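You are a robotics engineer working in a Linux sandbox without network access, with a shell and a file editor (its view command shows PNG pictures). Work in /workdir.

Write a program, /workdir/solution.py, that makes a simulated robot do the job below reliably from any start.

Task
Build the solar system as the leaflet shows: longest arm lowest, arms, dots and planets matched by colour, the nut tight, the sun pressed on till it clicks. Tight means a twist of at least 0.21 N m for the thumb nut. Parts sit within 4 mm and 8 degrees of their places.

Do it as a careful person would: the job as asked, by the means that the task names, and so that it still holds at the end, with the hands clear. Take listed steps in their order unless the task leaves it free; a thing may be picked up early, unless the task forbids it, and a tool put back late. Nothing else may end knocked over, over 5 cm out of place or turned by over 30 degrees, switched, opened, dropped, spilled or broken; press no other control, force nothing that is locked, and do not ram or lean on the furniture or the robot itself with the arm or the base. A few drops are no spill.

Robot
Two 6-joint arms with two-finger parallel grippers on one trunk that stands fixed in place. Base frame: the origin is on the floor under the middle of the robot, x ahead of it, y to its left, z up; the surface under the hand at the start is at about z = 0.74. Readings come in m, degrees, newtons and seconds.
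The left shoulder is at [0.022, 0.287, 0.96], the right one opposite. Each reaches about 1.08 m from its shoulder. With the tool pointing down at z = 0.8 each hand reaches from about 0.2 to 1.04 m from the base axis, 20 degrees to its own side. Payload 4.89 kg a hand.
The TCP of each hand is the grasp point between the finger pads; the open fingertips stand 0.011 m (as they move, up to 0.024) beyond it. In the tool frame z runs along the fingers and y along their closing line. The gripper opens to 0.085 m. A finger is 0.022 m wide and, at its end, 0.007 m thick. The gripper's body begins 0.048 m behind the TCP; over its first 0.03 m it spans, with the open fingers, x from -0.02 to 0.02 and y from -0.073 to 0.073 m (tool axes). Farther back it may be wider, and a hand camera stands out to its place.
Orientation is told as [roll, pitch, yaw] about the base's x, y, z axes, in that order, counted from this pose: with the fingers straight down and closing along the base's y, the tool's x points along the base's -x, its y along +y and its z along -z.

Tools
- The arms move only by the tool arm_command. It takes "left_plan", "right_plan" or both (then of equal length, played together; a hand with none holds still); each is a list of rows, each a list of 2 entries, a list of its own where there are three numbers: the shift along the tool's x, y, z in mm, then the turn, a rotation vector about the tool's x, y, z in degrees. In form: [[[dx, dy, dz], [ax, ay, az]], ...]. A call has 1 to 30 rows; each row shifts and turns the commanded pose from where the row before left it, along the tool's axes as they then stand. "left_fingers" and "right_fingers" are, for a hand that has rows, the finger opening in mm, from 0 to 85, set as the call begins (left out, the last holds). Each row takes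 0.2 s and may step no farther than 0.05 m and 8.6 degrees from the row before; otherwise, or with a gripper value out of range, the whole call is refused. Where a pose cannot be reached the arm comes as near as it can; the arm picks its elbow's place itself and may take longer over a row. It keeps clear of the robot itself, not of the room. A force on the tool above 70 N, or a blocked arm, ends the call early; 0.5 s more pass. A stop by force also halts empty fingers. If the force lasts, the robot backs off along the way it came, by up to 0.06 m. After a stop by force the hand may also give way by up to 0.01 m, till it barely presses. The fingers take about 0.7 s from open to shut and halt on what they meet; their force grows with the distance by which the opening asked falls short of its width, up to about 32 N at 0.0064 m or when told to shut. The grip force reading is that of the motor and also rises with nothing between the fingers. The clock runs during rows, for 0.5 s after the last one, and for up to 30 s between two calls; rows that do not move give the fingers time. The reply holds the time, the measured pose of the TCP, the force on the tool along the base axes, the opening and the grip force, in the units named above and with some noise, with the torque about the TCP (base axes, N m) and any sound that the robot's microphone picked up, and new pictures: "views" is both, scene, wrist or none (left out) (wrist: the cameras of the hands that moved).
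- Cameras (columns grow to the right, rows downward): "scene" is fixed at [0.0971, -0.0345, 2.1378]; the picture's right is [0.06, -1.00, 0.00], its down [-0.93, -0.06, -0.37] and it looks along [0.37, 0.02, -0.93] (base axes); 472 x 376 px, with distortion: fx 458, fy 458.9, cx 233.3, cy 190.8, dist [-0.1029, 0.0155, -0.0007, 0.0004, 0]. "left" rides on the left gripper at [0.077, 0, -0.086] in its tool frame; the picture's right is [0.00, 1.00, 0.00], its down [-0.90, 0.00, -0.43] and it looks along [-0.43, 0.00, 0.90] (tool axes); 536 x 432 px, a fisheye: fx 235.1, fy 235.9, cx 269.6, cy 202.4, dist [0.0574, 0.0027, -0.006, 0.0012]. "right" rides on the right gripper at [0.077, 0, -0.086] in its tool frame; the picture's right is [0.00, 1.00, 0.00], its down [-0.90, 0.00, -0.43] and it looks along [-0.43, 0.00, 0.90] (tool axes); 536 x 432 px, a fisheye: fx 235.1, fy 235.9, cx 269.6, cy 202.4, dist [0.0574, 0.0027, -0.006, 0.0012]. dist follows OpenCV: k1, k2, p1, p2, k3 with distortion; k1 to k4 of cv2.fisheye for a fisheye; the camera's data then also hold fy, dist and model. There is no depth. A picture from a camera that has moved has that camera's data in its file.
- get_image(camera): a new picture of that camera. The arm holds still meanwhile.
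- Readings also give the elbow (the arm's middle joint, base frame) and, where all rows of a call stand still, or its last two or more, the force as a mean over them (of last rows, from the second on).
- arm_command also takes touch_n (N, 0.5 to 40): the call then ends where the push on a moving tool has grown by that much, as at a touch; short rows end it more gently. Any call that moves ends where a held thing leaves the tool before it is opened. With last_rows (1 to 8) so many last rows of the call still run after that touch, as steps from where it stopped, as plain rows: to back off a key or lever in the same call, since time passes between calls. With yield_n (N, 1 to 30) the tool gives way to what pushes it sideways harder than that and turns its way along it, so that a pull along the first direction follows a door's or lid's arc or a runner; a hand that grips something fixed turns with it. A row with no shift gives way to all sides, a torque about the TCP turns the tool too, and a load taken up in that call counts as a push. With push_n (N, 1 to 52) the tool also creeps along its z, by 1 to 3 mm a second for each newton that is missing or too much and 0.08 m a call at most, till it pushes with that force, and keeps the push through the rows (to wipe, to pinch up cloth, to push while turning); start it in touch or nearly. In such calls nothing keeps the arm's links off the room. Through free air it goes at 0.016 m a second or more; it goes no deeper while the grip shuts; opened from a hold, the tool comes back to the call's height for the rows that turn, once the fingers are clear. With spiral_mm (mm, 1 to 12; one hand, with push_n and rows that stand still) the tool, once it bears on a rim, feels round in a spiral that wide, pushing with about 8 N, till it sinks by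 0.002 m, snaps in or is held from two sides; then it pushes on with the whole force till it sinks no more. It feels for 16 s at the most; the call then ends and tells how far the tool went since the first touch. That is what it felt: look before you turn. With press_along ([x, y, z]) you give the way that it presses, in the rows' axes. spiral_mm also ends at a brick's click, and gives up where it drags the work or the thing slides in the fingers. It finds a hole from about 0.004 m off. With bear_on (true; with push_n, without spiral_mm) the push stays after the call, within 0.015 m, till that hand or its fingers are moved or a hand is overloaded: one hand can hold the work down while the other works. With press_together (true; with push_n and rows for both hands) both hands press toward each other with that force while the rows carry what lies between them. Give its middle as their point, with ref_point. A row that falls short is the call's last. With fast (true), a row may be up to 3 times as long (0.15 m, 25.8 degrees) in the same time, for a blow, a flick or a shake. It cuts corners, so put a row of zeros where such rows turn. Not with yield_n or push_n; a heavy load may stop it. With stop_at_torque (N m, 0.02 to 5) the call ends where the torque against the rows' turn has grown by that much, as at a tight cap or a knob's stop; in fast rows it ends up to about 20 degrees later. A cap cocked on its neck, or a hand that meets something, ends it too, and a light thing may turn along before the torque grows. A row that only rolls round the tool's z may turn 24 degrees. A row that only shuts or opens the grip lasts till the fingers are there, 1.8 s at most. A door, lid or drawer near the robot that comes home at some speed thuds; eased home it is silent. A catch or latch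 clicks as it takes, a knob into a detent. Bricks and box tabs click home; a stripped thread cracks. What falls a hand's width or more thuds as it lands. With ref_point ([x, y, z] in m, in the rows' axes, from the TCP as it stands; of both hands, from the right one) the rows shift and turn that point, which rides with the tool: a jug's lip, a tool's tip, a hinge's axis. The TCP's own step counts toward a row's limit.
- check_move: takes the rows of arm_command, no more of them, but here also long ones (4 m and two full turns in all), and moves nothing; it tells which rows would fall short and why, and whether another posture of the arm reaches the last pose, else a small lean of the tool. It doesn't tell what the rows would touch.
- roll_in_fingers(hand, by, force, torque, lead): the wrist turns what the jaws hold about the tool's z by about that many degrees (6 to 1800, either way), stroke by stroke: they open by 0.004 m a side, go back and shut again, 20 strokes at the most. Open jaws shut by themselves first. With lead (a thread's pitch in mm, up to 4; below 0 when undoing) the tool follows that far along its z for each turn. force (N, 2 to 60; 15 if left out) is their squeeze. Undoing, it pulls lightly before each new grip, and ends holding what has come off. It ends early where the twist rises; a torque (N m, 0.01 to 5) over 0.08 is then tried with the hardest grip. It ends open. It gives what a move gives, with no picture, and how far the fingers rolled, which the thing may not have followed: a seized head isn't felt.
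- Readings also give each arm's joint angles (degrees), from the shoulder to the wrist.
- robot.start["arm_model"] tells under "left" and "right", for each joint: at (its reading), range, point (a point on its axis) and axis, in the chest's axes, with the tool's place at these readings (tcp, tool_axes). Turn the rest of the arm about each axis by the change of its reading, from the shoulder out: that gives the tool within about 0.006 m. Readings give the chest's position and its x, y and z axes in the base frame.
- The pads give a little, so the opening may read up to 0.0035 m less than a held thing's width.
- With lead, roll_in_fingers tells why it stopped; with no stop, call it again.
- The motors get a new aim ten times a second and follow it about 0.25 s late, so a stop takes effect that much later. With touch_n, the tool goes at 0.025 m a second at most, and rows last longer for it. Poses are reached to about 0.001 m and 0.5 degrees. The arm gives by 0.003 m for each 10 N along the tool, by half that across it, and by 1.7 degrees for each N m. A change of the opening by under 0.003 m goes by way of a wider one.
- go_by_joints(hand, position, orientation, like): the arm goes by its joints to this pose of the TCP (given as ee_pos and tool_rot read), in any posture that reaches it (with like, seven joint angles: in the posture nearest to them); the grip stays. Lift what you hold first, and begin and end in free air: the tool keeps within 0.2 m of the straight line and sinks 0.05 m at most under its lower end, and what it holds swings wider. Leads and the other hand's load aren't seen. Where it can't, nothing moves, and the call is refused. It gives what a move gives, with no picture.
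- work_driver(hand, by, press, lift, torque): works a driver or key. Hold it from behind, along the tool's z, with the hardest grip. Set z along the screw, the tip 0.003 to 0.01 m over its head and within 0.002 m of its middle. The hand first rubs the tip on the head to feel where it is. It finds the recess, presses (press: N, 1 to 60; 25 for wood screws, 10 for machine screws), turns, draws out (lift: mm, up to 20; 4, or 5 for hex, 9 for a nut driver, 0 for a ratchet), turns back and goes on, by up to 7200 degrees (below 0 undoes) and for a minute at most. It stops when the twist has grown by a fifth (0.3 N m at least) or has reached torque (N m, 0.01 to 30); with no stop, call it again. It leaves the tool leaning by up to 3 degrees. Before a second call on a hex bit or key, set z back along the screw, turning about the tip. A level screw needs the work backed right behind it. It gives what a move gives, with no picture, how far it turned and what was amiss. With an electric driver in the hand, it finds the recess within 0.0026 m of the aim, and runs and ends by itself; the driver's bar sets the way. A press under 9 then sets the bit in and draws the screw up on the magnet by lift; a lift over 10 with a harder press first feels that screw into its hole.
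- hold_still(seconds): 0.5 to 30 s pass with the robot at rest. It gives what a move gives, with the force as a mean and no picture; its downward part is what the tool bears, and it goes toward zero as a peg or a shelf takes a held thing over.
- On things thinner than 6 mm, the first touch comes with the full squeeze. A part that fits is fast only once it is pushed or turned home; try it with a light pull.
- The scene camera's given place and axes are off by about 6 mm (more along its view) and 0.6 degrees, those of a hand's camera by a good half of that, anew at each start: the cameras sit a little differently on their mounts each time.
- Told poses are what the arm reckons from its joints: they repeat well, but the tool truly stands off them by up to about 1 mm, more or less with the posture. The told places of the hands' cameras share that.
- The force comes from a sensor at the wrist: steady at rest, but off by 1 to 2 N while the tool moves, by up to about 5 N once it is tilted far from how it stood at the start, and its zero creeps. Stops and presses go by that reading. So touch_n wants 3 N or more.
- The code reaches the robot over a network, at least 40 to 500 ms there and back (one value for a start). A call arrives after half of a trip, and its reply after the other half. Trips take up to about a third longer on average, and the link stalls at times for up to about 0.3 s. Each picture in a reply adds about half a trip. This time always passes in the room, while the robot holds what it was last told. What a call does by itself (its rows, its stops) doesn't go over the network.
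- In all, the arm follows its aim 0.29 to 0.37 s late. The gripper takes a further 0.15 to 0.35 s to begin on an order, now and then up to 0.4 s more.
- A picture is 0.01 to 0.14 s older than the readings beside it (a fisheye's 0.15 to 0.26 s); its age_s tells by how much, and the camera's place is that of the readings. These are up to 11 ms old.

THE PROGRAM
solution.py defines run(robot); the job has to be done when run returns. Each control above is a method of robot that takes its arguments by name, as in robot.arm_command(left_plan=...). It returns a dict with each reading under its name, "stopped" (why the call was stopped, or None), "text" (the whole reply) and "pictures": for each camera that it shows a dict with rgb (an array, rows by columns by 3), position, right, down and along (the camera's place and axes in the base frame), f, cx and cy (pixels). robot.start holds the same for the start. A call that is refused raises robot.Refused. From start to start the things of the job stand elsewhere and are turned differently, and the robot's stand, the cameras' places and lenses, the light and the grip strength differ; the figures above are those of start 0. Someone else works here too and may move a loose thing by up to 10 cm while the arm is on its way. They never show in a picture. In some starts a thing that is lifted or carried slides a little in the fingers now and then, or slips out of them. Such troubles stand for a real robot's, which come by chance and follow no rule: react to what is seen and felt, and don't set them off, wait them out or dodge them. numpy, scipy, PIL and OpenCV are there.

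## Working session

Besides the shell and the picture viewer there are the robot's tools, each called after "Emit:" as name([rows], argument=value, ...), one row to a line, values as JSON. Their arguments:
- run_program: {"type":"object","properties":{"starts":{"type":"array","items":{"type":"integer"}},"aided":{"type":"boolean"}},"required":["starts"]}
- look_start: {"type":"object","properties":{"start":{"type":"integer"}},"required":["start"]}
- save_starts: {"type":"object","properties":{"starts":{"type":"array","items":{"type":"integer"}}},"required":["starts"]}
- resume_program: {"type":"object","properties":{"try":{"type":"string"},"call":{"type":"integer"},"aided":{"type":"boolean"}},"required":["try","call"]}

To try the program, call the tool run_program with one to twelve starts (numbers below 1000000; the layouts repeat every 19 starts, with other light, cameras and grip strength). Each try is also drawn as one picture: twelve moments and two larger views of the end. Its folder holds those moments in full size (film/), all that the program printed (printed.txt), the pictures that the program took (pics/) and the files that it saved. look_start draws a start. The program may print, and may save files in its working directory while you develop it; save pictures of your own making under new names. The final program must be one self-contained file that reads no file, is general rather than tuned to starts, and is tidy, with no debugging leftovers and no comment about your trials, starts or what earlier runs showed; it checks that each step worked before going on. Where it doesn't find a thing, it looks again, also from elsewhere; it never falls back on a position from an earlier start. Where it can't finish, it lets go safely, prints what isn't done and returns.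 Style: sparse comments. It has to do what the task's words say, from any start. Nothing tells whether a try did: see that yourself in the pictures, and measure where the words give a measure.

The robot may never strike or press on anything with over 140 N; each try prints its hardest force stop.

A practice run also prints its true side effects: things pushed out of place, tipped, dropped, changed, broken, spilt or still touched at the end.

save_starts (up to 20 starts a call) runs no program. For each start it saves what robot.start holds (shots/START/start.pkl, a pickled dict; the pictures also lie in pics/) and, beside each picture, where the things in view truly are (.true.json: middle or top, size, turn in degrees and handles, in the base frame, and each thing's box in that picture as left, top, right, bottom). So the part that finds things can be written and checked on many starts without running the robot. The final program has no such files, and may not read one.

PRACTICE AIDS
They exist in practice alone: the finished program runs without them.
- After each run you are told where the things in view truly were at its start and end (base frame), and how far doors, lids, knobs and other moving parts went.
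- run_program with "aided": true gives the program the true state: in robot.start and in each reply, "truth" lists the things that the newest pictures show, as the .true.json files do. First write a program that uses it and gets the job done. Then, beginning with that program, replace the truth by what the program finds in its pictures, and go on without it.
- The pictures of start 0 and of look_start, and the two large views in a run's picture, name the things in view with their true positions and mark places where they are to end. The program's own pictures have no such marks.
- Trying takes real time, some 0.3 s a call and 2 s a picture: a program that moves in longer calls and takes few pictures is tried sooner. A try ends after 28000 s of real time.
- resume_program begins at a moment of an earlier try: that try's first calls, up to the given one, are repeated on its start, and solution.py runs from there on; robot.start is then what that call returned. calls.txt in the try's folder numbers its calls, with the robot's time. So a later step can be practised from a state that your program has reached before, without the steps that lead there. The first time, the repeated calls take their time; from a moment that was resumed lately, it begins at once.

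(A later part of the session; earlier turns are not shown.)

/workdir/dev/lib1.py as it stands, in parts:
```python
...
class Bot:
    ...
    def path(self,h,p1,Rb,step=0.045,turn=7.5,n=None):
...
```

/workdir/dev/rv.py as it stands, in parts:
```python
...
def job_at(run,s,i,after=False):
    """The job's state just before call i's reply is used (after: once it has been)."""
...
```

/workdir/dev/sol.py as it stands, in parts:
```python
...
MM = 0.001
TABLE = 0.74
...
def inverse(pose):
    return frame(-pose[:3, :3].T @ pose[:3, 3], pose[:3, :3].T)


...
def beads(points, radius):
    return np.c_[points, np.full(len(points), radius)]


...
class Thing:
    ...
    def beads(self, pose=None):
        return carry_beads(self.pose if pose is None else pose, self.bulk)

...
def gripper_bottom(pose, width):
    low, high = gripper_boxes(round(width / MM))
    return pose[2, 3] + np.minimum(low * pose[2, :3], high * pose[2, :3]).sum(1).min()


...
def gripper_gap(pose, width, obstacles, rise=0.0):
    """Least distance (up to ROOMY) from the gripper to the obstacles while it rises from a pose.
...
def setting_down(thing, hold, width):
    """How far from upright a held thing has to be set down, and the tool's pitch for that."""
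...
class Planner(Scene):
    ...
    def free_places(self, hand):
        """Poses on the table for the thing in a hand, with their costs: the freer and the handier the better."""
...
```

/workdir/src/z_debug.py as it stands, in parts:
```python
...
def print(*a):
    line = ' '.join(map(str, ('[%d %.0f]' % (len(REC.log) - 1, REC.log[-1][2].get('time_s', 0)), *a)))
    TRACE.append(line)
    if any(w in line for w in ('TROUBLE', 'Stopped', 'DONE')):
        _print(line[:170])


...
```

```bash
cd /workdir && cat src/f_planning.py
```

```text
# ---------------------------------------------------------------- choosing grips and places

CARRY_HEIGHT = TABLE + 0.2
STACK_TOP = BASE_TOP + len(ARMS) * HUB_HEIGHT
SUN_HEIGHT = 170.3 * MM
# How much wider than a thing the fingers are opened, and the cost of that choice.
OPENINGS = ((12 * MM, 0.0), (7 * MM, 0.3))

Grip = collections.namedtuple('Grip', 'cost hand pose width opening way_out')


def cheapest(grips, surcharge):
    """The grip whose cost is least once its surcharge is added, or None if all are impossible."""
    best = None
    for grip in sorted((grip for grip in grips if grip.cost < math.inf), key=lambda grip: grip.cost):
        if best and grip.cost >= best.cost:
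            break
        cost = grip.cost + surcharge(grip)
        if cost < (best.cost if best else math.inf):
            best = grip._replace(cost=cost)
    return best


def crowding(room):
    return 3 * (1 - room / ROOMY) ** 2 if room > 3 * MM else math.inf


def strain(hand, pose, steady):
    """The cost of a tool pose. A hand that is steady over its work would rather not turn."""
    reach = pose[:3, 3] - shoulder(hand.side)
    stretch = ramp(np.linalg.norm(reach - 0.242 * pose[:3, 2]), 0.7, 0.85)
    failed = sum(distance < 0.03 and turned < 22 for distance, turned in (apart(pose, bad) for bad in hand.bad_poses))
    return ((angle(pose[:3, 2], -Z) / 70) ** 2 + max(0.0, -pose[2, 0]) + reach @ reach + 0.4 * stretch ** 2 + failed
            + 0.2 * (spin_of(hand.side, pose) / 160) ** 4 + steady * min(0.5, apart(hand.pose, pose)[1] / 30))


def pinch(point, rotation, width, drop=None, depth=None):
    """The tool pose that has a point between its pads: so deep, or with their lowest corner so far below it."""
    dx, _, dz = -rotation[2]
    margin = 11 * MM
    if depth is None:
        margin = min(margin, drop / (abs(dx) + min(abs(dx), dz) + 1e-9))
        depth = (drop - margin * abs(dx)) / max(dz, 0.1)
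    return frame(point - rotation @ (math.copysign(11 * MM - margin, dx), 0, fingertip(width) - depth), rotation)


def arm_pinches(arm, mounting):
    hub, rotation = carry(arm.pose, arm.waist), arm.pose[:3, :3]
    if arm.axis[2] > 0.7:
        for yaw, offset, pitch in itertools.product((0, 180), range(-40, 41, 10), (-37, -25, 0, 25, 35, 45, 55, 65)):
            if abs(offset) <= 25 + 15 * ramp(abs(pitch), 15, 35):
                yield (offset / 80) ** 2, pinch(hub, rotation @ pointing(yaw + offset, pitch), arm.girth, 4 * MM), arm.girth
    if not mounting:
        spots = [carry(arm.pose, arm.seat - below * Z) for below in np.arange(17 * MM, arm.seat[2] - 20 * MM, 22 * MM)]
        for yaw, pitch in itertools.product(range(0, 360, 15), (-75, -60, -45, 45, 55, 65, 75, 90)):
            axes = rotation @ pointing(bearing(rotation[2]) * (arm.axis[2] < 0.99) + yaw, pitch)
            for index, spot in enumerate(spots if axes[2, 2] < -0.3 else []):
                cost = 1.0 + 0.3 * index - 0.5 * abs(axes[:, 1] @ rotation[:, 0])
                yield cost, pinch(spot, axes, 9 * MM, min(8 * MM, spot[2] - TABLE - MM)), 9 * MM


def ball_pinches(ball):
    point, width = carry(ball.pose, ball.waist), ball.girth
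    for yaw, pitch in itertools.product(range(0, 360, 15), (-35, -20, 0, 20, 35, 50, 65)):
        rotation = pointing(bearing(ball.axis) + yaw, pitch)
        askew = 3 * abs(rotation[:, 1] @ ball.axis) if ball.bodies else 0.0
        yield askew, pinch(point, rotation, width, min(ball.foot - 2 * MM, 10 * MM)), width
        yield askew + 0.4, pinch(point, rotation, width, depth=3.5 * MM), width
        if pitch:
            yield askew + 0.6, pinch(point, rotation, width, 4 * MM), width


def disc_pinches(disc):
    point, width = carry(disc.pose, disc.waist), disc.girth
    tilt = angle(disc.axis, Z)
    level = turn(Z, bearing(disc.axis)) @ turn(Y, tilt)
    pitches = (0, 25, 45) if tilt < 40 else range(-180, 180, 20)
    for yaw, pitch, (cost, drop) in itertools.product(range(0, 360, 10), pitches, ((0.0, 6 * MM), (0.3, 3.5 * MM))):
        rotation = level @ pointing(yaw, pitch)
        if rotation[2, 2] < -0.4:
            yield cost, pinch(point, rotation, width, min(drop, point[2] - TABLE - 0.5 * MM)), width


def pinches(thing, mounting):
    """Ways to take hold of a thing: their cost, the tool's pose and the width between the pads."""
    if thing.kind == 'arm':
        return arm_pinches(thing, mounting)
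    return ball_pinches(thing) if thing.kind == 'ball' else disc_pinches(thing)


def handles(thing):
    """All that the pads can close on, in a thing's frame: the point, the closing line and the width."""
    lines = [heading(yaw) for yaw in range(0, 180, 10)]
    if thing.kind == 'arm':
        reach, _, seat = thing.seat
        return ([(np.array([-3, 0, 6]) * MM, Z, HUB_HEIGHT)] * 4
                + [(x * X + 3 * MM * Z, *way) for x in span(0.03, reach - 0.02, 0.02) for way in ((Z, 6 * MM), (Y, 9 * MM))]
                + [(reach * X + z * Z, line, 9 * MM) for z in span(0.02, seat - 0.017, 0.03) for line in lines[::2]])
    if thing.bodies or thing.rims:
        return [(thing.waist, line, thing.girth) for line in lines]
    level = thing.pose[:3, :3].T
    return [(thing.waist, level @ unit(line + rise * Z), thing.girth) for line in lines for rise in span(-0.6, 0.6, 0.2)]


def odd_pinches(thing, obstacles, count=4000):
    """Pinches from all sides for a thing that lies awkwardly, as far as the gripper has room for them."""
    random, ways = np.random.default_rng(0), handles(thing)
    for _ in range(count):
        point, line, width = ways[random.integers(len(ways))]
        y = thing.pose[:3, :3] @ line * random.choice((-1, 1))
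        z = turn(y, random.uniform(-80, 80)) @ unit(y[2] * y - Z)
        aside, depth = random.uniform((-8 * MM, 3.5 * MM), (8 * MM, 10 * MM))
        pose = frame(carry(thing.pose, point), np.c_[cross(y, z), y, z]) @ frame((aside, 0, depth - fingertip(width)))
        opening = width + OPENINGS[-1][0]
        if z[2] < -0.15 and gripper_bottom(pose, opening) > TABLE + 0.5 * MM and gripper_gap(pose, opening, obstacles) > 3 * MM:
            yield 2 + (abs(aside) - depth) / 0.02, pose, width


def setting_down(thing, hold, width):
    """How far from upright a held thing has to be set down, and the tool's pitch for that."""
    on_its_side = thing.kind == 'arm' and abs(hold[1, 2]) > 0.7
    up = -np.sign(hold[2, 1]) * hold[:3, 1] if on_its_side else hold[:3, 2]
    ideal = math.degrees(math.atan2(up[0], -up[2]))
    for pitch in sorted([np.clip(ideal, -45, 75), *range(-30, 61, 10)], key=lambda p: -up @ pointing(0, p)[2]):
        tool = frame((0, 0, 0), pointing(0, pitch))
        if gripper_bottom(tool, width) > thing.lowest(tool @ hold) - MM:
            return angle(tool[:3, :3] @ up, Z) + 40 * on_its_side, pitch
    return angle(up, -Z) + 40 * on_its_side, 0


class Planner(Scene):
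    """Where each part belongs, and by which grip it gets there."""

    def __init__(self, robot):
        super().__init__(robot)
        planets = [name for name in BALLS if name != 'sun']
        self.parts = [self.things[name] for name in [c + ' arm' for c in ARMS] + ['nut', *planets, 'ring', 'sun']]
        self.reserved = NOTHING

    def support(self, part):
        if part.kind == 'ring':
            return self.things['saturn']
        if part.kind == 'ball' and part.name != 'sun':
            return self.things[BALLS[part.name][0] + ' arm']
        return self.base

    def goal(self, part):
        """A part's pose in the finished model."""
        support = self.support(part)
        pose = support.pose if support.mounted or support is self.base else self.goal(support)
        if part.kind == 'arm':
            height = BASE_TOP + self.parts.index(part) * HUB_HEIGHT
            return pose @ frame(height * Z, turn(Z, DOTS[part.colour]))
        if support.kind == 'arm':
            return frame(carry(pose, support.seat) + part.foot * Z)
        return frame(pose[:3, 3] + {'nut': STACK_TOP + part.foot, 'ring': 0.0, 'sun': SUN_HEIGHT}[part.name] * Z)

    def find(self, views, thorough=True):
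        """A part that got loose over the model may have caught on its post or pin, so it is looked for there first."""
        for part in self.parts:
            support = self.support(part)
            if part.pose is None and part.tumbled and (support.mounted or support is self.base):
                leans = {'arm': (0, 20), 'ring': (0, 20, -20)}.get(part.kind, (0,))
                tries = [(self.goal(part) @ frame(height * Z, turn(Y, lean)), 0.3)
                         for height in span(0, self.entry(part), 0.008) for lean in leans]
                pose, merit = likeliest(part, tries, views, self.beads(support), len(tries))
                print('on model?', part.name, round(merit, 2), pose is not None and (pose - self.goal(part))[:3, 3] / MM)  #DBG
                if merit > 0.44:
                    part.pose = pose
        super().find(views, thorough)

    def entry(self, part):
        """How far above its goal a part first meets its support."""
        if self.support(part) is self.base:
            return TABLE + POST_TOP - self.goal(part)[2, 3] + part.foot
        return self.support(part).radius + part.foot if part.kind == 'ring' else PIN_LENGTH

    def placing(self, hand, thing, hold, width, goals, obstacles, steady=False):
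        """The best way to let go of a thing at one of the goals (cost and pose)."""
        grips = []
        for cost, goal in goals:
            pose = goal @ inverse(hold)
            cost += strain(hand, pose, steady)
            grips += [Grip(cost + price, hand, pose, width, width + extra, Z) for extra, price in OPENINGS]

        def surcharge(grip):
            goal = grip.pose @ hold
            rise = max(0.06, CARRY_HEIGHT - goal[2, 3])
            return crowding(hand.room(grip.pose, grip.opening, np.vstack([obstacles, thing.beads(goal)]), rise))

        return cheapest(grips, surcharge)

    def mounting(self, hand, part, hold, width, obstacles, steady=False):
        if abs(hold[1, 2]) > 0.35 or hold[2, 2] > -0.2 or width < 15 * MM:
            return None
        goal = self.goal(part)
        goals = [(8 * hold[1, 2] ** 2, goal @ spun(yaw)) for yaw in range(0, 360, 15 if part.kind in ROUND else 360)]
        return self.placing(hand, part, hold, width, goals, obstacles, steady)

    def plan(self, thing, mounting, hands=None, steady=False, ignored=()):
        """The best grip for a thing that is to be mounted, or else put aside."""
        obstacles = self.beads(thing, *ignored)
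        choices = [pinches(thing, mounting), [] if mounting else odd_pinches(thing, self.beads(*ignored))]
        grips = (self.best_grip(thing, choice, mounting, hands or self.hands, steady, obstacles) for choice in choices)
        return next(filter(None, grips), None)

    def best_grip(self, thing, choice, mounting, hands, steady, obstacles):
        model, everything = self.beads(thing, *self.lying()), np.vstack([obstacles, thing.beads()])
        rise = max(0.06, CARRY_HEIGHT - thing.position[2])
        touching = min(MM, gap(thing.beads(), model)) - 2 * MM
        grips = []
        for cost, pose, width in choice:
            hold = inverse(pose) @ thing.pose
            if mounting:
                cost += (angle(hold[:3, 2], -Z) / 70) ** 2 if hold[2, 2] < -0.3 else math.inf
            elif thing.axis[2] < 0.95:
                cost += setting_down(thing, hold, width)[0] / (10 if thing.kind == 'arm' else 25)
            ways = [(Z, 0.0)] + [(-pose[:3, 2], 1.0)] * bool(pose[2, 2] > -0.98 and not self.on_post(thing))
            for hand in hands:
                effort = strain(hand, pose, steady)
                grips += [Grip(cost + effort + price + toll, hand, pose, width, width + extra, way)
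                          for extra, price in OPENINGS for way, toll in ways]

        def surcharge(grip):
            room, length = ROOMY, 0.0 if grip.way_out is Z else APPROACH
            for step in span(0, length, 0.011):
                shift, lift = step * grip.way_out, rise * (step == length)
                pose = shifted(grip.pose, shift)
                room = min(room, grip.hand.room(pose, grip.opening, everything, lift))
                if crowding(room) == math.inf or gap(thing.beads(shifted(thing.pose, shift)), model, lift) < touching:
                    return math.inf
                room = min(room, gripper_gap(pose, grip.width, obstacles, lift))
            cost = crowding(room)
            if mounting and cost < math.inf:
                place = self.mounting(grip.hand, thing, inverse(grip.pose) @ thing.pose, grip.width, obstacles)
                cost += place.cost - (angle(place.pose[:3, 2], -Z) / 70) ** 2 if place else math.inf
            return cost

        return cheapest(grips, surcharge)

    def on_post(self, part):
        return np.linalg.norm((part.position - self.base.position)[:2]) < 8 * MM

    def in_place(self, part, pose):
        distance, turned = apart(pose, self.goal(part))
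        if part.kind in ROUND:
            turned = min(angle(pose[:3, 2], Z), angle(pose[:3, 2], -Z)) * bool(part.bodies or part.rims)
        return distance < 3.5 * MM and turned < 8

    def loose_parts(self, *without):
        return [part for part in self.lying() if part in self.parts and part not in without]

    def in_the_way(self, part):
        """Loose parts that lie where an arm belongs or would be trapped under it."""
        if part.kind != 'arm':
            return []
        goal = self.goal(part)
        place = part.beads(shifted(goal, (TABLE - goal[2, 3]) * Z))
        return [other for other in self.loose_parts(part) if gap(place, other.beads(), 0.2) < 15 * MM]

    def lying_on(self, thing):
        lifted = thing.beads(shifted(thing.pose, 6 * MM * Z))
        return [other for other in self.loose_parts(thing) if gap(lifted, other.beads(), 0.1) < -1.5 * MM
                and other.lowest(other.pose) + other.foot > thing.lowest(thing.pose) + thing.foot]

    def hindrances(self, thing, mounting):
        """The loose parts that block the grip that would be best without them. That room is kept free."""
        others = self.loose_parts(thing)
        ideal = self.plan(thing, mounting, ignored=others)
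        if not ideal:
            return []
        grips = [ideal]
        if mounting:
            hold = inverse(ideal.pose) @ thing.pose
            grips.append(self.mounting(ideal.hand, thing, hold, ideal.width, self.beads(thing, *others)))
        self.reserved = np.vstack([self.reserved] + [carry_beads(grip.pose, gripper_beads(50)) for grip in grips])
        poses = [shifted(grip.pose, step * grip.way_out) for grip in grips for step in (0, APPROACH)]
        rooms = {other: min(ideal.hand.room(pose, ideal.opening, other.beads(), 0.18) for pose in poses)
                 for other in others}
        return sorted((other for other in others if rooms[other] < 4 * MM), key=rooms.get)

    def first_grip(self, thing, mounting, waiting=()):
        """What to take first to get at a thing: the thing itself or another, whether to mount it, and the grip."""
        on_top = [other for other in self.lying_on(thing) if other not in waiting]
        grip = None if on_top else self.plan(thing, mounting)
        if grip:
            return thing, mounting, grip
        others = on_top or (self.hindrances(thing, mounting) if len(waiting) < 3 else [])
        steps = (self.first_grip(other, False, (*waiting, thing)) for other in others if other not in waiting)
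        return next(filter(None, steps), None)

    def next_grip(self, part):
        for thing, mounting in [(other, False) for other in self.in_the_way(part)] or [(part, True), (part, False)]:
            self.reserved = beads(thing.beads()[::4, :3], 0.02)
            step = self.first_grip(thing, mounting)
            if step:
                return step
        raise Trouble('no way to take hold of ' + part.name)

    def free_places(self, hand):
        """Poses on the table for the thing in a hand, with their costs: the freer and the handier the better."""
        thing = hand.held
        taken = [self.beads(), self.reserved] + [arm.beads(self.goal(arm)) for arm in self.parts[:len(ARMS)]]
        free = np.ones(CELLS, np.uint8)
        for x, y, _, radius in (np.vstack(taken) - np.r_[CORNER, 0, 0]) / CELL:
            cv2.circle(free, (round(y), round(x)), round(radius), 0, -1)
        room = cv2.distanceTransform(free, cv2.DIST_L2, 5) * CELL
        spots = grid(*(span(low, high, 0.02) for low, high in zip(*self.area)), [0])
        spots = spots[np.linalg.norm((spots - shoulder(hand.side))[:, :2], axis=1) < 0.8]
        tilt, pitch = setting_down(thing, hand.hold, hand.width)
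        found = []
        for yaw in range(0, 360, 30):
            rest = frame((0, 0, 0), pointing(yaw, pitch) @ hand.hold[:3, :3])
            if thing.kind != 'ball' and tilt < 25:
                rest = aligned(rest, Z)
            bottom = min(thing.lowest(rest), gripper_bottom(rest @ inverse(hand.hold), hand.width) - MM)
            bulk = thing.beads(rest)[::3]
            points = spots[:, None, :2] + bulk[:, :2]
            cells = np.clip(((points - CORNER) / CELL).astype(int), 0, np.array(CELLS) - 1)
            clear = (room[cells[..., 0], cells[..., 1]] - bulk[:, 3]).min(1)
            inside = (np.minimum(points - self.area[0], self.area[1] - points).min(2) - bulk[:, 3]).min(1)
            costs = (5 * ramp(clear, 0.11, 0.0) ** 2 + ramp(inside, 0.06, 0.0)
                     + 4 * ((spots[:, :2] - (0.62, 0.1 * SIDES[hand.side])) ** 2).sum(1))
            usable = np.nonzero((clear > 12 * MM) & (inside > 0))[0]
            found += [(costs[k], shifted(rest, spots[k] + (TABLE - bottom) * Z))
                      for k in usable[np.argsort(costs[usable])[:60:2]]]
        return found
```

```bash
cd /workdir && cat src/d_robot.py src/e_scene.py
```

```text
# ---------------------------------------------------------------- the robot

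SIDES = {'left': 1, 'right': -1}
ROOMY, APPROACH = 12 * MM, 55 * MM
# Between trunk, walls and table.
WRIST_SPACE = np.array([(0.2, -0.74, TABLE + 0.06), (1.06, 0.72, 1.6)])


def shoulder(side):
    return np.array([0.06, 0.42 * SIDES[side], 0.96])


def wrist_axes(side, position, z):
    """For a tool's place and direction: the axes of the first and of the second wrist joint."""
    reach = position - 0.242 * z - shoulder(side)
    offset = math.degrees(math.asin(0.134 / max(0.14, math.hypot(reach[0], reach[1]))))
    first = heading(bearing(reach) + SIDES[side] * offset + 90)
    return first, unit(cross(z, first))


def spin_of(side, pose):
    """The angle of the last joint."""
    x, z = pose[:3, 0], pose[:3, 2]
    second = wrist_axes(side, pose[:3, 3], z)[1]
    return math.degrees(math.atan2(cross(x, second) @ z, -second @ x))


def tool_pose(side, position, z, spin):
    x = turn(z, spin) @ -wrist_axes(side, position, z)[1]
    return frame(position, np.c_[x, cross(z, x), z])


def links(side, pose, strict=True):
    """Spheres that fill the arm from the shoulder to the gripper, or None where it can't take the pose."""
    z = pose[:3, 2]
    first, second = wrist_axes(side, pose[:3, 3], z)
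    root, wrist, inward = shoulder(side), pose[:3, 3] - 0.242 * z, -SIDES[side] * first
    knuckle = wrist - 0.1 * second
    line = knuckle - 0.134 * inward - root
    length = math.sqrt(line @ line)
    if strict and not (0.24 < length < 0.8 and abs(z @ first) < 0.94 and z[2] < 0.1 and abs(spin_of(side, pose)) < 162):
        return None
    along = min(0.425, (0.425 ** 2 - 0.392 ** 2 + length ** 2) / (2 * length))
    elbow = root + (along * line + math.sqrt(0.425 ** 2 - along ** 2) * cross(line, first)) / length
    joints = np.array([root + 0.138 * inward, elbow + 0.138 * inward, elbow, elbow + 1.11 * (root + line - elbow),
                       knuckle - 0.145 * inward, knuckle - 0.02 * second, wrist - 0.02 * z, wrist + 0.06 * z])
    along = np.r_[span(0, 1, 0.125), 1.5, span(2, 3, 0.1), span(4, 7, 0.25)]
    radii = np.interp(along, (1, 2, 2.2, 2.8, 2.9, 3, 6, 7), (65, 60, 46, 46, 62, 48, 48, 44)) * MM
    return np.stack([np.interp(along, range(8), column) for column in joints.T] + [radii], 1)


def gripper_bottom(pose, width):
    low, high = gripper_boxes(round(width / MM))
    return pose[2, 3] + np.minimum(low * pose[2, :3], high * pose[2, :3]).sum(1).min()


@functools.lru_cache(maxsize=None)
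def gripper_beads(width_mm):
    found = []
    for low, high in zip(*gripper_boxes(width_mm)):
        cell = (high - low) / np.ceil((high - low) / 0.028)
        found.append(beads(grid(*map(np.arange, low + cell / 2, high, cell)), np.linalg.norm(cell) / 2))
    return np.vstack(found)


def finger_beads(width):
    tip = fingertip(width)
    sides = np.outer((-1, 1), width / 2 + np.array([3.5, 9.5]) * MM).ravel()
    return beads(grid(span(-8 * MM, 8 * MM, 4 * MM), sides, span(tip - 0.05, tip - 3 * MM, 4 * MM)), 4.5 * MM)


def gripper_gap(pose, width, obstacles, rise=0.0):
    """Least distance (up to ROOMY) from the gripper to the obstacles while it rises from a pose.

    The pads are placed exactly and have to work close to things, so their distance counts threefold.
    """
    low, high = gripper_boxes(round(width / MM))
    down = -pose[2, :3] + 1e-9
    centres, radii = (obstacles[:, :3] - pose[:3, 3]) @ pose[:3, :3], obstacles[:, 3]
    near = ((obstacles[:, :2] - pose[:2, 3] + 0.07 * pose[:2, 2]) ** 2).sum(1) < (0.125 + radii) ** 2
    near &= obstacles[:, 2] + radii + ROOMY > gripper_bottom(pose, width)
    centres, radii = centres[near], radii[near]
    middle = ((low + high) / 2 - centres[:, None]) / down
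    half = ((high - low) / 2 + radii[:, None, None] + ROOMY) / np.abs(down)
    enter, leave = np.maximum((middle - half).max(2), 0), np.minimum((middle + half).min(2), rise)
    bead, box = np.nonzero(enter <= leave)
    if not len(bead):
        return ROOMY
    points = centres[bead] + np.linspace(enter[bead, box], leave[bead, box], 12 if rise else 1)[..., None] * down
    outside = np.maximum(np.maximum(low[box] - points, points - high[box]), 0)
    return min(ROOMY, ((np.sqrt((outside ** 2).sum(2)) - radii[bead]) * np.where((box == 0) | (box == 5), 3, 1)).min())


def sweep(side, start, end):
    """Poses at short steps from start to end, with the last joint turning evenly."""
    spins = spin_of(side, start), spin_of(side, end)
    distance, lean = apart(start, end)[0], angle(start[:3, 2], end[:3, 2])
    count = 1 + int(max(distance / 0.015, lean / 4, abs(spins[1] - spins[0]) / 5))
    hinge = cross(start[:3, 2], end[:3, 2])
    return [tool_pose(side, start[:3, 3] * (1 - t) + end[:3, 3] * t, turn(hinge, lean * t) @ start[:3, 2],
                      spins[0] * (1 - t) + spins[1] * t) for t in np.arange(1, count + 1) / count]


def paced(poses):
    """A path cut into the longest rows allowed, with a gentle start and a gentle end."""
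    efforts = [max(distance / 0.046, turned / 7.9, 1e-6) for distance, turned in map(apart, poses, poses[1:])]
    reached = np.r_[0, np.cumsum(efforts)]
    total = reached[-1]
    marks = np.r_[span(0.5, total - 0.5, 1.0) if total > 1 else [], total - 0.08, total]
    rows = []
    for mark in np.interp(marks[marks > 0], reached, range(len(poses))):
        index = min(int(mark), len(poses) - 2)
        a, b = poses[index:index + 2]
        rows.append(nudged(a, np.r_[(b - a)[:3, 3] / MM, rotvec(b[:3, :3] @ a[:3, :3].T)] * (mark - index)))
    return rows


class Hand:
    """One arm: where it is, what it holds (and how, in the tool frame), and its moves."""

    def __init__(self, robot, side):
        self.robot, self.side = robot, side
        self.camera = Camera()
        self.home = frame((0.42, 0.5 * SIDES[side], 1.08), pointing(0))
        self.held = self.hold = None
        self.inspected, self.failures, self.heard = False, 0, ''
        self.way_out, self.bad_poses = Z, []
        self.read(robot.start)

    def read(self, reply):
        self.reply = reply
        turned = Rotation.from_euler('xyz', reply[self.side + '_tool_rot'], degrees=True).as_matrix()
        self.pose = frame(reply[self.side + '_ee_pos'], turned @ pointing(0))
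        self.width = min(reply[self.side + '_width'], 0.085)
        self.force = np.array(reply.get(self.side + '_mean force', reply[self.side + '_wrist_force']))
        self.stopped = reply.get('stopped') or ''
        self.heard += str(reply.get('heard') or '')

    def play(self, poses, width=None, **options):
        """Sends the poses as rows, until a call is stopped."""
        poses = [self.pose] + poses
        for first in range(0, len(poses) - 1, 30):
            part = poses[first:first + 31]
            steps = [inverse(a) @ b for a, b in zip(part, part[1:])]
            order = {self.side + '_plan': [[(s[:3, 3] / MM).round(4).tolist(), rotvec(s[:3, :3]).round(4).tolist()]
                                           for s in steps]}
            if width is not None:
                order[self.side + '_fingers'] = float(np.clip(width / MM, 0, 85))
            self.read(self.robot.arm_command(**order, **options))
            if self.held and ('left the tool' in self.stopped or self.width < 3 * MM):
                lost, self.held = self.held, None
                lost.pose, lost.tumbled = None, True
                raise Trouble('%s slipped out of the fingers' % lost.name)
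            if self.stopped:
                return

    def move(self, pose, width=None):
        self.follow(sweep(self.side, self.pose, pose), width)

    def follow(self, path, width=None):
        self.play(paced([self.pose] + path) + path[-1:], width)
        if self.stopped or apart(self.pose, path[-1])[0] > 0.015:
            raise Trouble('the %s hand did not get there: %s' % (self.side, self.stopped or 'out of reach'))

    def rise(self, distance):
        self.move(shifted(self.pose, distance * Z))

    def lower(self, pose, force, step=5 * MM, **options):
        """Goes in to a pose against the way out, or until something is touched. Returns the way left."""
        lengths = span(max((self.pose - pose)[:3, 3] @ self.way_out, 1e-4), 0, step)[1:]
        self.play([shifted(pose, length * self.way_out) for length in lengths], touch_n=force, **options)
        return (self.pose - pose)[:3, 3] @ self.way_out

    def slide(self, height, force, step, sideways):
        """Goes down a post or pin to this height, giving way to it sideways. Returns the way left."""
        while True:
            left = self.pose[2, 3] - height
            self.lower(shifted(self.pose, -min(left, 25 * step) * Z), force, step, yield_n=sideways)
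            print('  slide', (self.pose[2, 3] - height) / MM, self.pose[:2, 3] / MM, self.reply[self.side + '_tool_rot'], self.force, self.stopped)  #DBG
            if self.stopped or left < 25 * step or self.pose[2, 3] - height > left - step:
                return self.pose[2, 3] - height

    def grip(self, width):
        self.play([self.pose] * 2, width)

    def take(self, thing):
        self.held, self.hold = thing, inverse(self.pose) @ thing.pose
        self.inspected, self.failures = thing.hole_seen, 0

    def release(self, opening):
        self.held.pose = self.pose @ self.hold
        self.held = None
        self.grip(opening)

    def roll(self, degrees, torque, lead):
        self.read(self.robot.roll_in_fingers(hand=self.side, by=degrees, torque=torque, lead=lead))

    def withdraw(self):
        way, self.way_out = self.way_out, Z
        self.move(shifted(self.pose, APPROACH * way))

    def back_off(self, height):
        """After a failed step: rises out of whatever the hand is in, with what it still holds."""
        self.inspected, self.failures = False, self.failures + 1
        if self.width > 3 * MM:
            self.bad_poses.append(self.pose)
        if self.pose[2, 3] < height:
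            if not self.held:
                self.grip(min(self.width + 5 * MM, 0.085))
            self.withdraw()
            self.move(self.raised(self.pose, height))

    def look(self):
        self.play([self.pose], views='wrist')
        view = View(self.camera, self.reply['pictures'][self.side], self.pose[:3, 3], self.width)
        view.held, view.load = self.held, carry_beads(view.tool, self.load())
        return view

    def load(self):
        return self.held.beads(self.hold) if self.held else NOTHING

    def beads(self):
        """Spheres round the whole arm and its load."""
        gripper = np.vstack([gripper_beads(round(self.width / MM)), self.load()])
        return np.vstack([links(self.side, self.pose, strict=False), carry_beads(self.pose, gripper)])

    def room(self, pose, width, obstacles, rise=0.0, load=NOTHING):
        """Least distance (up to ROOMY) from arm, gripper and load to anything, while the hand rises from a pose."""
        arm = links(self.side, pose)
        if arm is None or gripper_bottom(pose, width) < TABLE or links(self.side, shifted(pose, rise * Z)) is None:
            return -1.0
        wrist = arm[-13:, :3]
        least = min((wrist - WRIST_SPACE[0]).min(), (WRIST_SPACE[1] - wrist).min(),
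                    gripper_gap(pose, width, obstacles, rise))
        if least > 0:
            least = min(least, gap(arm, obstacles, rise, 2 * ROOMY) / 2,
                        gripper_gap(pose, width, arm[10:19]) * 2 - ROOMY)
        if least > 0 and len(load):
            least = min(least, gap(carry_beads(pose, load), np.vstack([obstacles, arm[:-6]]), rise))
        return least

    def raised(self, pose, height):
        """The pose lifted to a height, or as near to it as the arm reaches."""
        poses = (shifted(pose, rise * Z) for rise in span(max(0.0, height - pose[2, 3]), 0.0, 0.02))
        return next((p for p in poses if links(self.side, p) is not None), pose)

    def travel(self, goal, obstacles, width=None):
        """Goes to a pose by the lowest way that is clear."""
        if max(apart(self.pose, goal)[0] / MM, apart(self.pose, goal)[1]) < 1 and abs((width or self.width) - self.width) < MM:
            return
        load = self.load()
        opening = max(self.width, width or 0)
        start = self.pose

        def room(pose):
            return self.room(pose, opening, obstacles, load=load)

        def ways():
            distance, turned = apart(start, goal)
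            if distance < 0.15 and turned < 30:
                yield [start, goal]
            spin = (spin_of(self.side, start) + spin_of(self.side, goal)) / 2
            middle = (start + goal)[:2, 3] / 2
            for via in (None, middle, middle - (0.12, 0), (middle + self.home[:2, 3]) / 2, self.home[:2, 3]):
                for height in (0.99, 1.06, 1.14):
                    detour = [] if via is None else [tool_pose(self.side, np.r_[via, height], -Z, spin)]
                    yield [start, self.raised(start, height), *detour, self.raised(goal, height), goal]

        best, widest = None, 0.0
        for corners in ways():
            path = [pose for a, b in zip(corners, corners[1:]) for pose in sweep(self.side, a, b)]
            least = ROOMY
            for pose in path:
                # Close to the ends of the way, the hand has to make do with the room that is there.
                slack = max(0.03 - d - 0.003 * t for d, t in (apart(pose, start), apart(pose, goal)))
                if slack < 0.01:
                    least = min(least, room(pose) + max(0.0, slack))
                if least <= widest:
                    break
            else:
                best, widest = path, least
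            if widest > 0.8 * ROOMY:
                break
        if best is None:
            raise Trouble('no clear way for the %s hand' % self.side)
        self.follow(best, width)
# ---------------------------------------------------------------- the scene

def looking_at(point, rotation, distance):
    """The tool pose, with these axes, whose camera looks straight at a point."""
    return frame(point - rotation @ carry(CAMERA, distance * Z), rotation)


class Scene:
    """What is known about the things on the table, and the looks that keep it true."""

    def __init__(self, robot):
        self.hands = [Hand(robot, side) for side in SIDES]
        self.refused = robot.Refused
        self.things = make_things()
        self.base = self.things['base']
        self.area = None
        self.survey_yaws = itertools.cycle((-30, 40, -80, 0))

    def other(self, hand):
        return self.hands[1 - self.hands.index(hand)]

    def beads(self, *without):
        without += tuple(hand.held for hand in self.hands)
        return np.vstack([NOTHING] + [thing.beads() for thing in self.things.values()
                                      if thing.pose is not None and thing not in without])

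    def obstacles(self, hand, *without):
        return np.vstack([self.beads(*without), self.other(hand).beads()])

    def go(self, hand, pose, width=None):
        hand.travel(pose, self.obstacles(hand), width)

    def park(self, hand):
        if apart(hand.pose, hand.home)[0] > 0.02:
            self.go(hand, hand.home)

    def nearest_hand(self, point):
        """The hand that is to work at a point; the other one makes way."""
        hand = min(self.hands, key=lambda hand: np.linalg.norm(shoulder(hand.side) - point))
        self.park(self.other(hand))
        return hand

    def viewpoint(self, hand, point, spin, distance):
        """A pose from which the camera looks down on a point, leaning towards the shoulder no more than it must."""
        obstacles = self.obstacles(hand)
        for lean in range(0, 61, 10):
            z = pointing(bearing(shoulder(hand.side) - point), lean)[:, 2]
            pose = frame(point)
            for _ in range(3):
                pose = looking_at(point, tool_pose(hand.side, pose[:3, 3], z, spin)[:3, :3], distance)
            if hand.room(pose, 0.085, obstacles, 0.02) >= ROOMY:
                break
        return pose

    def look_from(self, hand, poses):
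        """Pictures from those of the poses that the hand can take."""
        views = []
        for pose in poses:
            if hand.room(pose, 0.085, self.obstacles(hand), load=hand.load()) >= ROOMY:
                self.go(hand, pose, None if hand.held else 0.085)
                views.append(hand.look())
        return views

    def survey(self, yaw=0):
        views = []
        for hand in self.hands:
            self.park(self.other(hand))
            sign = SIDES[hand.side]
            stops = ((0.5, 0.42), (0.66, 0.4), (0.82, 0.38), (0.82, 0.1), (0.66, 0.16), (0.5, 0.13))
            views += self.look_from(hand, [frame((x, y * sign, 1.03), pointing(yaw * sign)) for x, y in stops])
        return views

    def place_base(self, pose):
        for thing in self.things.values():
            if thing.mounted:
                thing.pose = pose @ inverse(self.base.pose) @ thing.pose
        self.base.pose = pose

    def find_base(self, views):
        pose, share = find_dots(self.base, views)
        if share < 0.4:
            raise Trouble('the base is not in sight')
        pose[2, 3] = TABLE
        self.place_base(turned_to_colours(pose, views))

    def learn_camera(self, hand, views):
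        """Pictures of the base from all round, from which the camera's true place is worked out."""
        self.park(self.other(hand))
        own = [view for view in views if view.camera is hand.camera]
        for attempt in range(4):
            centre = self.base.position + BASE_TOP * Z
            angles = ((-150, 0.38), (-100, 0.3), (-50, 0.3), (0, 0.4), (50, 0.3), (100, 0.38), (150, 0.3))
            new = self.look_from(hand, [self.viewpoint(hand, centre, spin * (1 - 0.1 * attempt), distance)
                                        for spin, distance in angles])
            self.find_base(new[-2:])
            for batch in (own + new, new):
                pose, misfit = calibrate(hand.camera, self.base, batch)
                print(hand.side, len(batch), 'misfit %.2f' % misfit, (hand.camera.mount - CAMERA)[:3, 3] / MM)  #DBG
                if misfit < 0.45:
                    self.base.pose = pose
                    return new
                hand.camera.mount = CAMERA
        raise Trouble('the pictures of the %s camera do not agree' % hand.side)

    def missing(self):
        return [thing for thing in self.things.values() if thing.pose is None]

    def guesses(self, thing, views, fallen):
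        """Where a thing may lie, except in or behind the leaflet, whose print looks like the parts."""
        found, leaflet = guesses(thing, views, fallen), self.things['leaflet']
        if leaflet.pose is None:
            return found
        spots = (carry(inverse(leaflet.pose), pose[:3, 3]) for pose, _ in found)
        return [guess for guess, (x, y, _) in zip(found, spots) if x < -4 * MM or abs(y) > 0.215 + 0.1 * x]

    def other_guesses(self, thing):
        """Colours say little against the wood, so there every place is tried."""
        found = []
        for name, x, y, top in (('stand', 14, 28, 15), ('board', 98, 42, 10)):
            support = self.things[name]
            if thing.kind in ROUND and support.pose is not None:
                spots = grid(span(-x, x, 14), span(-y, y, 14), [top]) * MM + thing.foot * Z
                found += [(frame(spot), 0.2) for spot in carry(support.pose, spots)]
        return found

    def find(self, views, thorough=True):
        """Looks in the pictures for all things whose place is not known. The surest are settled first."""
        for last, leasts in [(False, (0.75, 0.65, 0.55))] + [(True, (0.55, 0.48, 0.42))] * thorough:
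            missing = self.missing()
            tries = {thing: self.guesses(thing, views, fallen=last or len(missing) < 6) for thing in missing}
            for least, thing in itertools.product(leasts, missing):
                if thing.pose is None:
                    extra = self.other_guesses(thing) if last else []
                    pose, merit = likeliest(thing, extra + tries[thing], views, self.beads(), 12 + len(extra))
                    if merit > (least if thing.kind in ROUND else max(0.42, least - 0.12)):
                        thing.pose, thing.axis_known = pose, thing.kind != 'ball'
                        thing.merit = merit  #DBG

    def seek(self, views):
        """Finds the missing things. What the pictures do not show clearly is looked for from close by."""
        self.find(views, thorough=False)
        for thing in self.missing()[:4]:
            others = self.beads()
            places = (thing.beads(pose) for pose, _ in self.guesses(thing, views, True))
            for place in itertools.islice((place for place in places if gap(place, others) > -7 * MM), 3):
                point = place[:, :3].mean(0)
                hand = self.nearest_hand(point)
                views = views + self.look_from(hand, [self.viewpoint(hand, point, 0, 0.24)])
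        self.find(views)

    def first_look(self):
        """Finds everything, and learns the cameras' places and where parts may be put down."""
        views = []
        for yaw in (0, -60, 60):
            views += self.survey(yaw)
            if find_dots(self.base, views)[1] >= 0.4:
                break
        self.find_base(views)
        leaflet = self.things['leaflet']
        leaflet.pose = likeliest(leaflet, guesses(leaflet, views, False), views, self.beads())[0]
        for hand in reversed(self.hands):
            views += self.learn_camera(hand, views)
        self.seek(views)
        if self.missing():
            self.seek(views + self.survey(-60))
        spots = self.beads(leaflet)[:, :2]
        self.area = spots.min(0), spots.max(0)

    def look_again(self, doubted):
        """A new look at the whole table, each time from other places. The doubted thing is looked for afresh."""
        views = self.survey(next(self.survey_yaws))
        self.find_base(views)
        for thing in self.lying():
            if thing is doubted or not self.confirm(thing, best_views(views, thing.beads()[:, :3].mean(0), 5)):
                thing.pose, thing.tumbled = None, True
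        self.seek(views)

    def lying(self):
        held = [hand.held for hand in self.hands]
        return [thing for thing in self.things.values() if thing.pose is not None and not thing.mounted
                and thing not in held and thing.kind not in ('base', 'leaflet')]

    def confirm(self, thing, views):
        """Whether a thing still lies where it did, or nearly; its pose is brought up to date."""
        others = self.beads(thing)
        for shift in (1, 4):
            pose, share = locate(thing, thing.pose, views, others, shift)
            thing.share = share  #DBG
            if share > 0.5:
                thing.pose = pose
                return True
        return False

    def follow_base(self, views):
        """Brings the pose of the base up to date. Returns how far it has moved."""
        before = self.base.pose
        for attempt in range(2):
            others = np.vstack([self.beads(self.base), self.base.beads()[self.base.bulk[:, 2] > BASE_TOP]])
            start = shifted(self.base.pose, (TABLE - self.base.position[2]) * Z)
            pose, share = fit(self.base, start, views, loose(3, 0.5, 0, 2), others)
            self.base.share = share  #DBG
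            if share > 0.5:
                self.place_base(pose)
                distance, turned = apart(before, pose)
                return distance + turned * MM
            self.find_base(views[-1:])
        raise Trouble('the base is not clearly seen')

    def follow_neighbours(self, views, point, *without):
        """Brings up to date the things near a point that the pictures show well."""
        gone = {}
        for thing in self.lying():
            spots, others = thing.beads()[:, :3], self.beads(thing)
            if thing not in without and np.linalg.norm(spots[:, :2] - point[:2], axis=1).min() < 0.2:
                spots = spots[::1 + len(spots) // 20]
                showing = [view for view in views if np.mean(
                    view.shows(spots) & ~hidden(spots, view.eye, np.vstack([others, view.load]))) > 0.7]
                before = thing.pose
                if showing and not self.confirm(thing, showing):
                    gone[thing] = before
                elif len(showing) < 2 and np.abs(thing.beads() - thing.beads(before)).max() < 4 * MM:
                    thing.pose = before
        for thing in gone:
            thing.pose = None
        if gone:
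            self.find(views, thorough=False)
            print('gone', [(t.name, round(t.share, 2), t.pose is not None and round(apart(t.pose, p)[0], 3)) for t, p in gone.items()])  #DBG
        for thing, pose in gone.items():
            if thing.pose is None or apart(thing.pose, pose)[0] > 0.15:
                thing.pose = pose
```

```bash
cd /workdir && cat dev/rv.py dev/tr.sh dev/ed.py dev/build.py src/z_debug.py tmp/x_drop.py; cat tmp/o1 | tail -30; cat tmp/o2 | tail -30
```

```text
"""Replay helper: state and views at a call of a run."""
import sys; sys.path.insert(0,'/workdir/dev')
from vt import *
import sol
class R: pass
_logs={}
def getlog(run,s):
    if (run,s) not in _logs: _logs[run,s]=load(run,s)
    return _logs[run,s]
def job_at(run,s,i,after=False):
    """The job's state just before call i's reply is used (after: once it has been)."""
    log=getlog(run,s); r=R(); r.start=log[i][2]; r.Refused=Exception; j=Job(r); st=log[min(i+after,len(log)-1)][3]
    for n,(p,m,a) in st['poses'].items():
        t=j.things[n]; t.pose,t.mounted,t.axis_known=p,m,a
    for h in j.hands:
        h.camera.mount,h.camera.casts,held,h.hold=st['hands'][h.side][:4]; h.held=held and j.things[held]
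    if st['dots']: j.base.pose=j.base.pose@spun(45*st['dots']['purple'])
    j.area=st.get('area'); j.run=run,s
    return j
def view_at(j,i):
    run,s=j.run; log=getlog(run,s); v=views_of(run,s,log,{h.side:h.camera for h in j.hands},[i])[0]
    _,_,held,hold=log[i][3]['hands'][v.side][:4]
    if held: v.held=j.things[held]; v.load=v.held.beads(v.tool@hold)
    v.hand=[h for h in j.hands if h.side==v.side][0]
    return v
def looks(run,s,a=1,b=10**6):
    return [i for i,e in enumerate(getlog(run,s)) if e[2]['pictures'] and a<=i<=b]
def show(j,v,sc=1.5,size=280,at=None,only=None):
    items=[(t,t.pose) for t in j.things.values() if t.pose is not None and t not in [h.held for h in j.hands]]
    items+=[(h.held,(v.tool if h is v.hand else h.pose)@h.hold) for h in j.hands if h.held]
    c=v.project(at) if at is not None else np.array([268,216.]); x0,y0=(c-size/2).astype(int)
    im=cv2.warpAffine(v.rgb[...,::-1],np.array([[sc,0,-x0*sc],[0,sc,-y0*sc]],float),(int(size*sc),)*2,flags=cv2.INTER_CUBIC)
    for t,pose in items:
        if only is not None and t.name not in only: continue
        P,n=edge_points(t,pose,v,j.beads(t))
        for u in v.project(P): cv2.circle(im,tuple(np.round((u-[x0,y0])*sc).astype(int)),0,(0,255,0),1)
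    im=im[::-1,::-1].copy(); cv2.putText(im,'%s:%d'%(j.run[1],v.i),(3,12),0,0.4,(255,255,0),1)
    return im
def plot(j,size=500,extra=NOTHING):
    im=np.full((size*2//3,size,3),90,np.uint8); sc=size/1.28
    def P(p): return (int((0.64-p[1])*sc*8),int((1.15-p[0])*sc*8))
    col={'purple':(200,60,120),'teal':(180,190,30),'yellow':(30,210,240),'orange':(30,130,240),'red':(40,40,220),'blue':(220,90,30),'white':(255,255,255),'grey':(160,160,160),'wood':(110,160,190),'cream':(190,230,240),'jupiter':(90,150,220),'earth':(200,160,30),'any':(60,30,30)}
    B=[(b,col[t.colour]) for t in j.things.values() if t.pose is not None and t not in [h.held for h in j.hands] for b in t.beads()]
    for b,c in sorted(B,key=lambda e:e[0][2]): cv2.circle(im,P(b),int(b[3]*sc*8),c,-1,cv2.LINE_AA,3)
    for b in extra: cv2.circle(im,P(b),int(b[3]*sc*8),(0,255,0),1,cv2.LINE_AA,3)
    if j.area: cv2.rectangle(im,P(j.area[0]),P(j.area[1]),(0,0,0),1,8,3)
    return im
if __name__=='__main__':
    run,cols,sc,size=int(sys.argv[1]),int(sys.argv[2]),float(sys.argv[3]),int(sys.argv[4]); ims=[]
    for a in sys.argv[5:]:
        s,i,*n=a.split(':'); s=int(s); i=looks(run,s,1,int(i))[-1]; j=job_at(run,s,i,True); v=view_at(j,i); at=None
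        if n:
            t=j.things[n[0].replace('_',' ')]; h=[h for h in j.hands if h.held is t]
            p=h[0].pose@h[0].hold if h else t.pose if t.pose is not None else job_at(run,s,i).things[t.name].pose
            at=p[:3,3]
        ims.append(show(j,v,sc,size,at,[] if len(n)>1 else None))
    sheet(ims,cols)
#!/bin/bash
# run start from to
awk -F'[][ ]' -v a=$3 -v b=$4 '$2>=a && $2<=b' /workdir/runs/$(printf %03d $1)_start$2/trace.txt | cut -c1-${5:-170}
def sub(f,a,b,n=1):
    import glob
    p=glob.glob('/workdir/src/%s_*.py'%f)[0]; s=open(p).read()
    assert s.count(a)>=1,(f,a)
    assert n==0 or s.count(a)==n,(f,a,s.count(a))
    open(p,'w').write(s.replace(a,b))
def between(f,a,b,new):
    import glob
    p=glob.glob('/workdir/src/%s_*.py'%f)[0]; s=open(p).read()
    i=s.index(a); k=s.index(b,i+1) if b else len(s)
    open(p,'w').write(s[:i]+new+s[k:])
import glob,sys
parts=[open(f).read().rstrip()+'\n' for f in sorted(glob.glob('/workdir/src/[a-y]_*.py'))]
src='\n\n'.join(parts)
open('/workdir/dev/sol.py','w').write(src)
if 'final' in sys.argv:
    open('/workdir/solution.py','w').write('\n'.join(l for l in src.split('\n') if not l.rstrip().endswith('#DBG')))
elif 'dev' in sys.argv:
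    open('/workdir/solution.py','w').write(src+'\n\n'+open('/workdir/src/z_debug.py').read()+''.join('\n\n'+open(a).read() for a in sys.argv[2:]))
import pickle as _pickle, traceback as _tb
np.set_printoptions(suppress=True, precision=2, linewidth=170)


class _Recorder:
    def __init__(self, robot):
        self.robot, self.start, self.Refused = robot, robot.start, robot.Refused
        self.log = []
        self.note('start', {}, robot.start)

    def note(self, name, args, reply):
        r = {k: v for k, v in reply.items() if k != 'pictures'}
        r['pictures'] = {c: {k: v for k, v in p.items() if k != 'rgb'} for c, p in (reply.get('pictures') or {}).items()}
        job = globals().get('JOB')
        state = None
        if job:
            state = dict(poses={n: (None if t.pose is None else t.pose.copy(), t.mounted, t.axis_known) for n, t in job.things.items()},
                         hands={h.side: (h.camera.mount, list(h.camera.casts), h.held and h.held.name, h.hold) for h in job.hands}, dots=None, area=job.area)
        self.log.append((name, args, r, state))

    def __getattr__(self, name):
        def call(**args):
            reply = getattr(self.robot, name)(**args)
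            self.note(name, args, reply)
            return reply
        return call


_print = print
REC = None


TRACE = []


def print(*a):
    line = ' '.join(map(str, ('[%d %.0f]' % (len(REC.log) - 1, REC.log[-1][2].get('time_s', 0)), *a)))
    TRACE.append(line)
    if any(w in line for w in ('TROUBLE', 'Stopped', 'DONE')):
        _print(line[:170])


def _wrap(inner):
    def run(robot):
        global REC
        REC = _Recorder(robot)
        try:
            inner(REC)
        except Exception:
            _print(_tb.format_exc()[-1500:])
        open('trace.txt', 'w').write('\n'.join(TRACE) + '\n')
        _pickle.dump(REC.log, open('log.pkl', 'wb'))
    return run


if 'run' in globals():
    run = _wrap(run)
MOST_STEPS = 30
_rng = np.random.default_rng()
_take, _play, _build = Hand.take, Hand.play, Job.build
_seen = set()
DROP_P = {'arm': 0.3, 'ball': 0.2, 'nut': 0.7, 'ring': 0.2}


def _take2(self, thing):
    _take(self, thing)
    self.drop_in = int(_rng.choice([2, 2, 3] if thing.kind in ('arm', 'nut') else [1, 3, 3])) if thing.name not in _seen and _rng.random() < DROP_P[thing.kind] else -1
    _seen.add(thing.name)


def _play2(self, poses, width=None, **options):
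    if self.held:
        self.drop_in -= 1
        if self.drop_in == 0:
            k = int(_rng.integers(len(poses)))
            _play(self, poses[:k], width, **options)
            if 'views' in options and self.held.kind in ('arm', 'nut'):
                for a in _rng.permutation([-50, 50]):
                    p = self.pose @ self.hold @ frame((0, 0, 0), turn(X, a)) @ inverse(self.hold)
                    if all(self.room(q, self.width + 0.01, JOB.obstacles(self), load=self.load()) > 0.006 for q in sweep(self.side, self.pose, p)):
                        _play(self, paced([self.pose] + sweep(self.side, self.pose, p)))
                        poses = [self.pose]
                        break
            print('TROUBLE (made) dropping', self.held.name, self.pose[:3, 3])
            held, self.held = self.held, None
            _play(self, (poses[k:] + poses[-1:] * 3)[:4] if 'touch_n' not in options else [self.pose] * 3, self.width + 8 * MM)
            self.held = held
            _play(self, [self.pose] * 2, 0)
            print('TROUBLE (made) still held', self.width)
            return _play(self, [self.pose], None, **options) if 'views' in options else None
    _play(self, poses, width, **options)


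def _build2(self):
    for _ in range(4):
        try:
            return _build(self)
        except Trouble as trouble:
            self.first_look = lambda: None
            part = next((p for p in self.parts if not p.mounted), None)
            print('TROUBLE SKIP', part and part.name, trouble)
            if part is None or part.kind in ('arm', 'nut'):
                raise
            gone = [part] + [p for p in self.parts if self.support(p) is part]
            gone += [p for p in self.parts if self.support(p) in gone or (part.kind in ('arm', 'nut') and p.name in ('nut', 'sun'))]
            self.parts = [p for p in self.parts if p not in gone]
            for hand in self.hands:
                self.leave(hand)


Hand.take, Hand.play, Job.build = _take2, _play2, _build2
mars
  40   ####  ######### 
  60  ###### ##sss##ss#
  78  ####.# .ss..##sss
  96 ########sss..##ss#
 120 #.ss...s.....ss...
 140 #..s...s..........
289.56920409202576
jupiter
  40     #    #s#    # 
  60  #  ##   ssss  ## 
  78  # ###  sssss  sss
 108  s##### ss...sssss
 120  .ss..# ss...sss.s
 140  sss..# .....ss...
190.55984902381897
```

```bash
cd /workdir && python3 dev/build.py && bash dev/tr.sh 14 115 160 200 | head -40; echo; bash dev/tr.sh 14 123 300 345 | head -40
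cat > tmp/t3.py <<'E'
import sys; sys.path.insert(0,'dev')
from rv import *
np.set_printoptions(suppress=True,precision=3)
for s,i in ((115,187),(123,334)):
    j=job_at(14,s,i,True)
    h=[h for h in j.hands if h.held][0]
    print(s,h.side,h.held.name,h.width); print(h.hold)
    print(setting_down(h.held,h.hold,h.width))
    f=j.free_places(h); print(len(f))
    if f:
        print(f[0][1])
        g=f[0][1]; p=g@inverse(h.hold)
        for e in (7,12):
            print(gripper_bottom(p,h.width+e*MM)-TABLE, gripper_gap(p,h.width+e*MM,h.held.beads(g),0), gripper_gap(p,h.width+e*MM,h.held.beads(g),0.2))
E
python3 tmp/t3.py
```

```text
[160 409] pick blue arm right aside cost 0.3 tilt 25 share 0.76 
[165 420]  hold blue arm 0.72/0.72 [0.56 0.84 0.43] [-0.22  0.    0.46] 
[168 430]  hold blue arm 0.76/0.76 [-0.05  0.62 -0.04] [-0.02  0.    0.04] 
[169 432] aside blue arm [0.61 0.14 0.77] cost 1.8 tilt 0
[177 457] pick teal arm right mount cost 4.8 tilt 55 share 0.87 
[182 468]  hold teal arm 0.83/0.82 [-0.07  0.74 -0.06] [ 0.08 -0.   -0.05] 
[185 481]  hold teal arm 0.75/0.81 [-0.31  0.35 -0.25] [ 0.34 -0.   -0.23] 
[187 484]  hold teal arm 0.77/0.76 [-0.03  0.39 -0.02] [ 0.21 -0.   -0.14] 
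[187 484] TROUBLE no free place for teal arm
[189 487] TROUBLE no free place for teal arm

[325 816] on model? blue arm 0.14 [  9.85  10.23 -82.13]
[329 836] pick blue arm right aside cost 2.5 tilt 0 share 0.92 
[334 846]  hold blue arm 0.88/0.87 [ 0.05 -0.31  0.31] [-0.18  0.   -0.  ] 
[334 846] TROUBLE no free place for blue arm
[336 850] TROUBLE no free place for blue arm
115 right teal arm 0.03
[[-0.537 -0.185  0.823 -0.014]
 [-0.326  0.946 -0.     0.   ]
 [-0.778 -0.268 -0.568  0.024]
 [ 0.     0.     0.     1.   ]]
(np.float64(0.00015872614214847952), np.float64(55.39996727292417))
188
[[ 0.946  0.326  0.     0.565]
 [-0.326  0.946  0.     0.109]
 [ 0.    -0.     1.     0.74 ]
 [ 0.     0.     0.     1.   ]]
0.003085896329426019 0.005554532922001972 0.005554441757579524
0.0034437071959139143 0.005554532922001972 0.005554441757579524
123 right blue arm 0.008
[[ 0.005 -0.005  1.    -0.045]
 [ 0.994 -0.105 -0.005 -0.083]
 [ 0.105  0.994  0.004  0.012]
 [ 0.     0.     0.     1.   ]]
(np.float64(15.249696725678797), np.float64(75.0))
360
[[-0.106 -0.994  0.     0.58 ]
 [ 0.994 -0.106  0.     0.177]
 [ 0.     0.     1.     0.754]
 [ 0.     0.     0.     1.   ]]
0.0010000000000000009 0.0070048879342429074 0.0019325087972138699
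0.0010000000000000009 0.01112607935613278 0.009432508797213874
```

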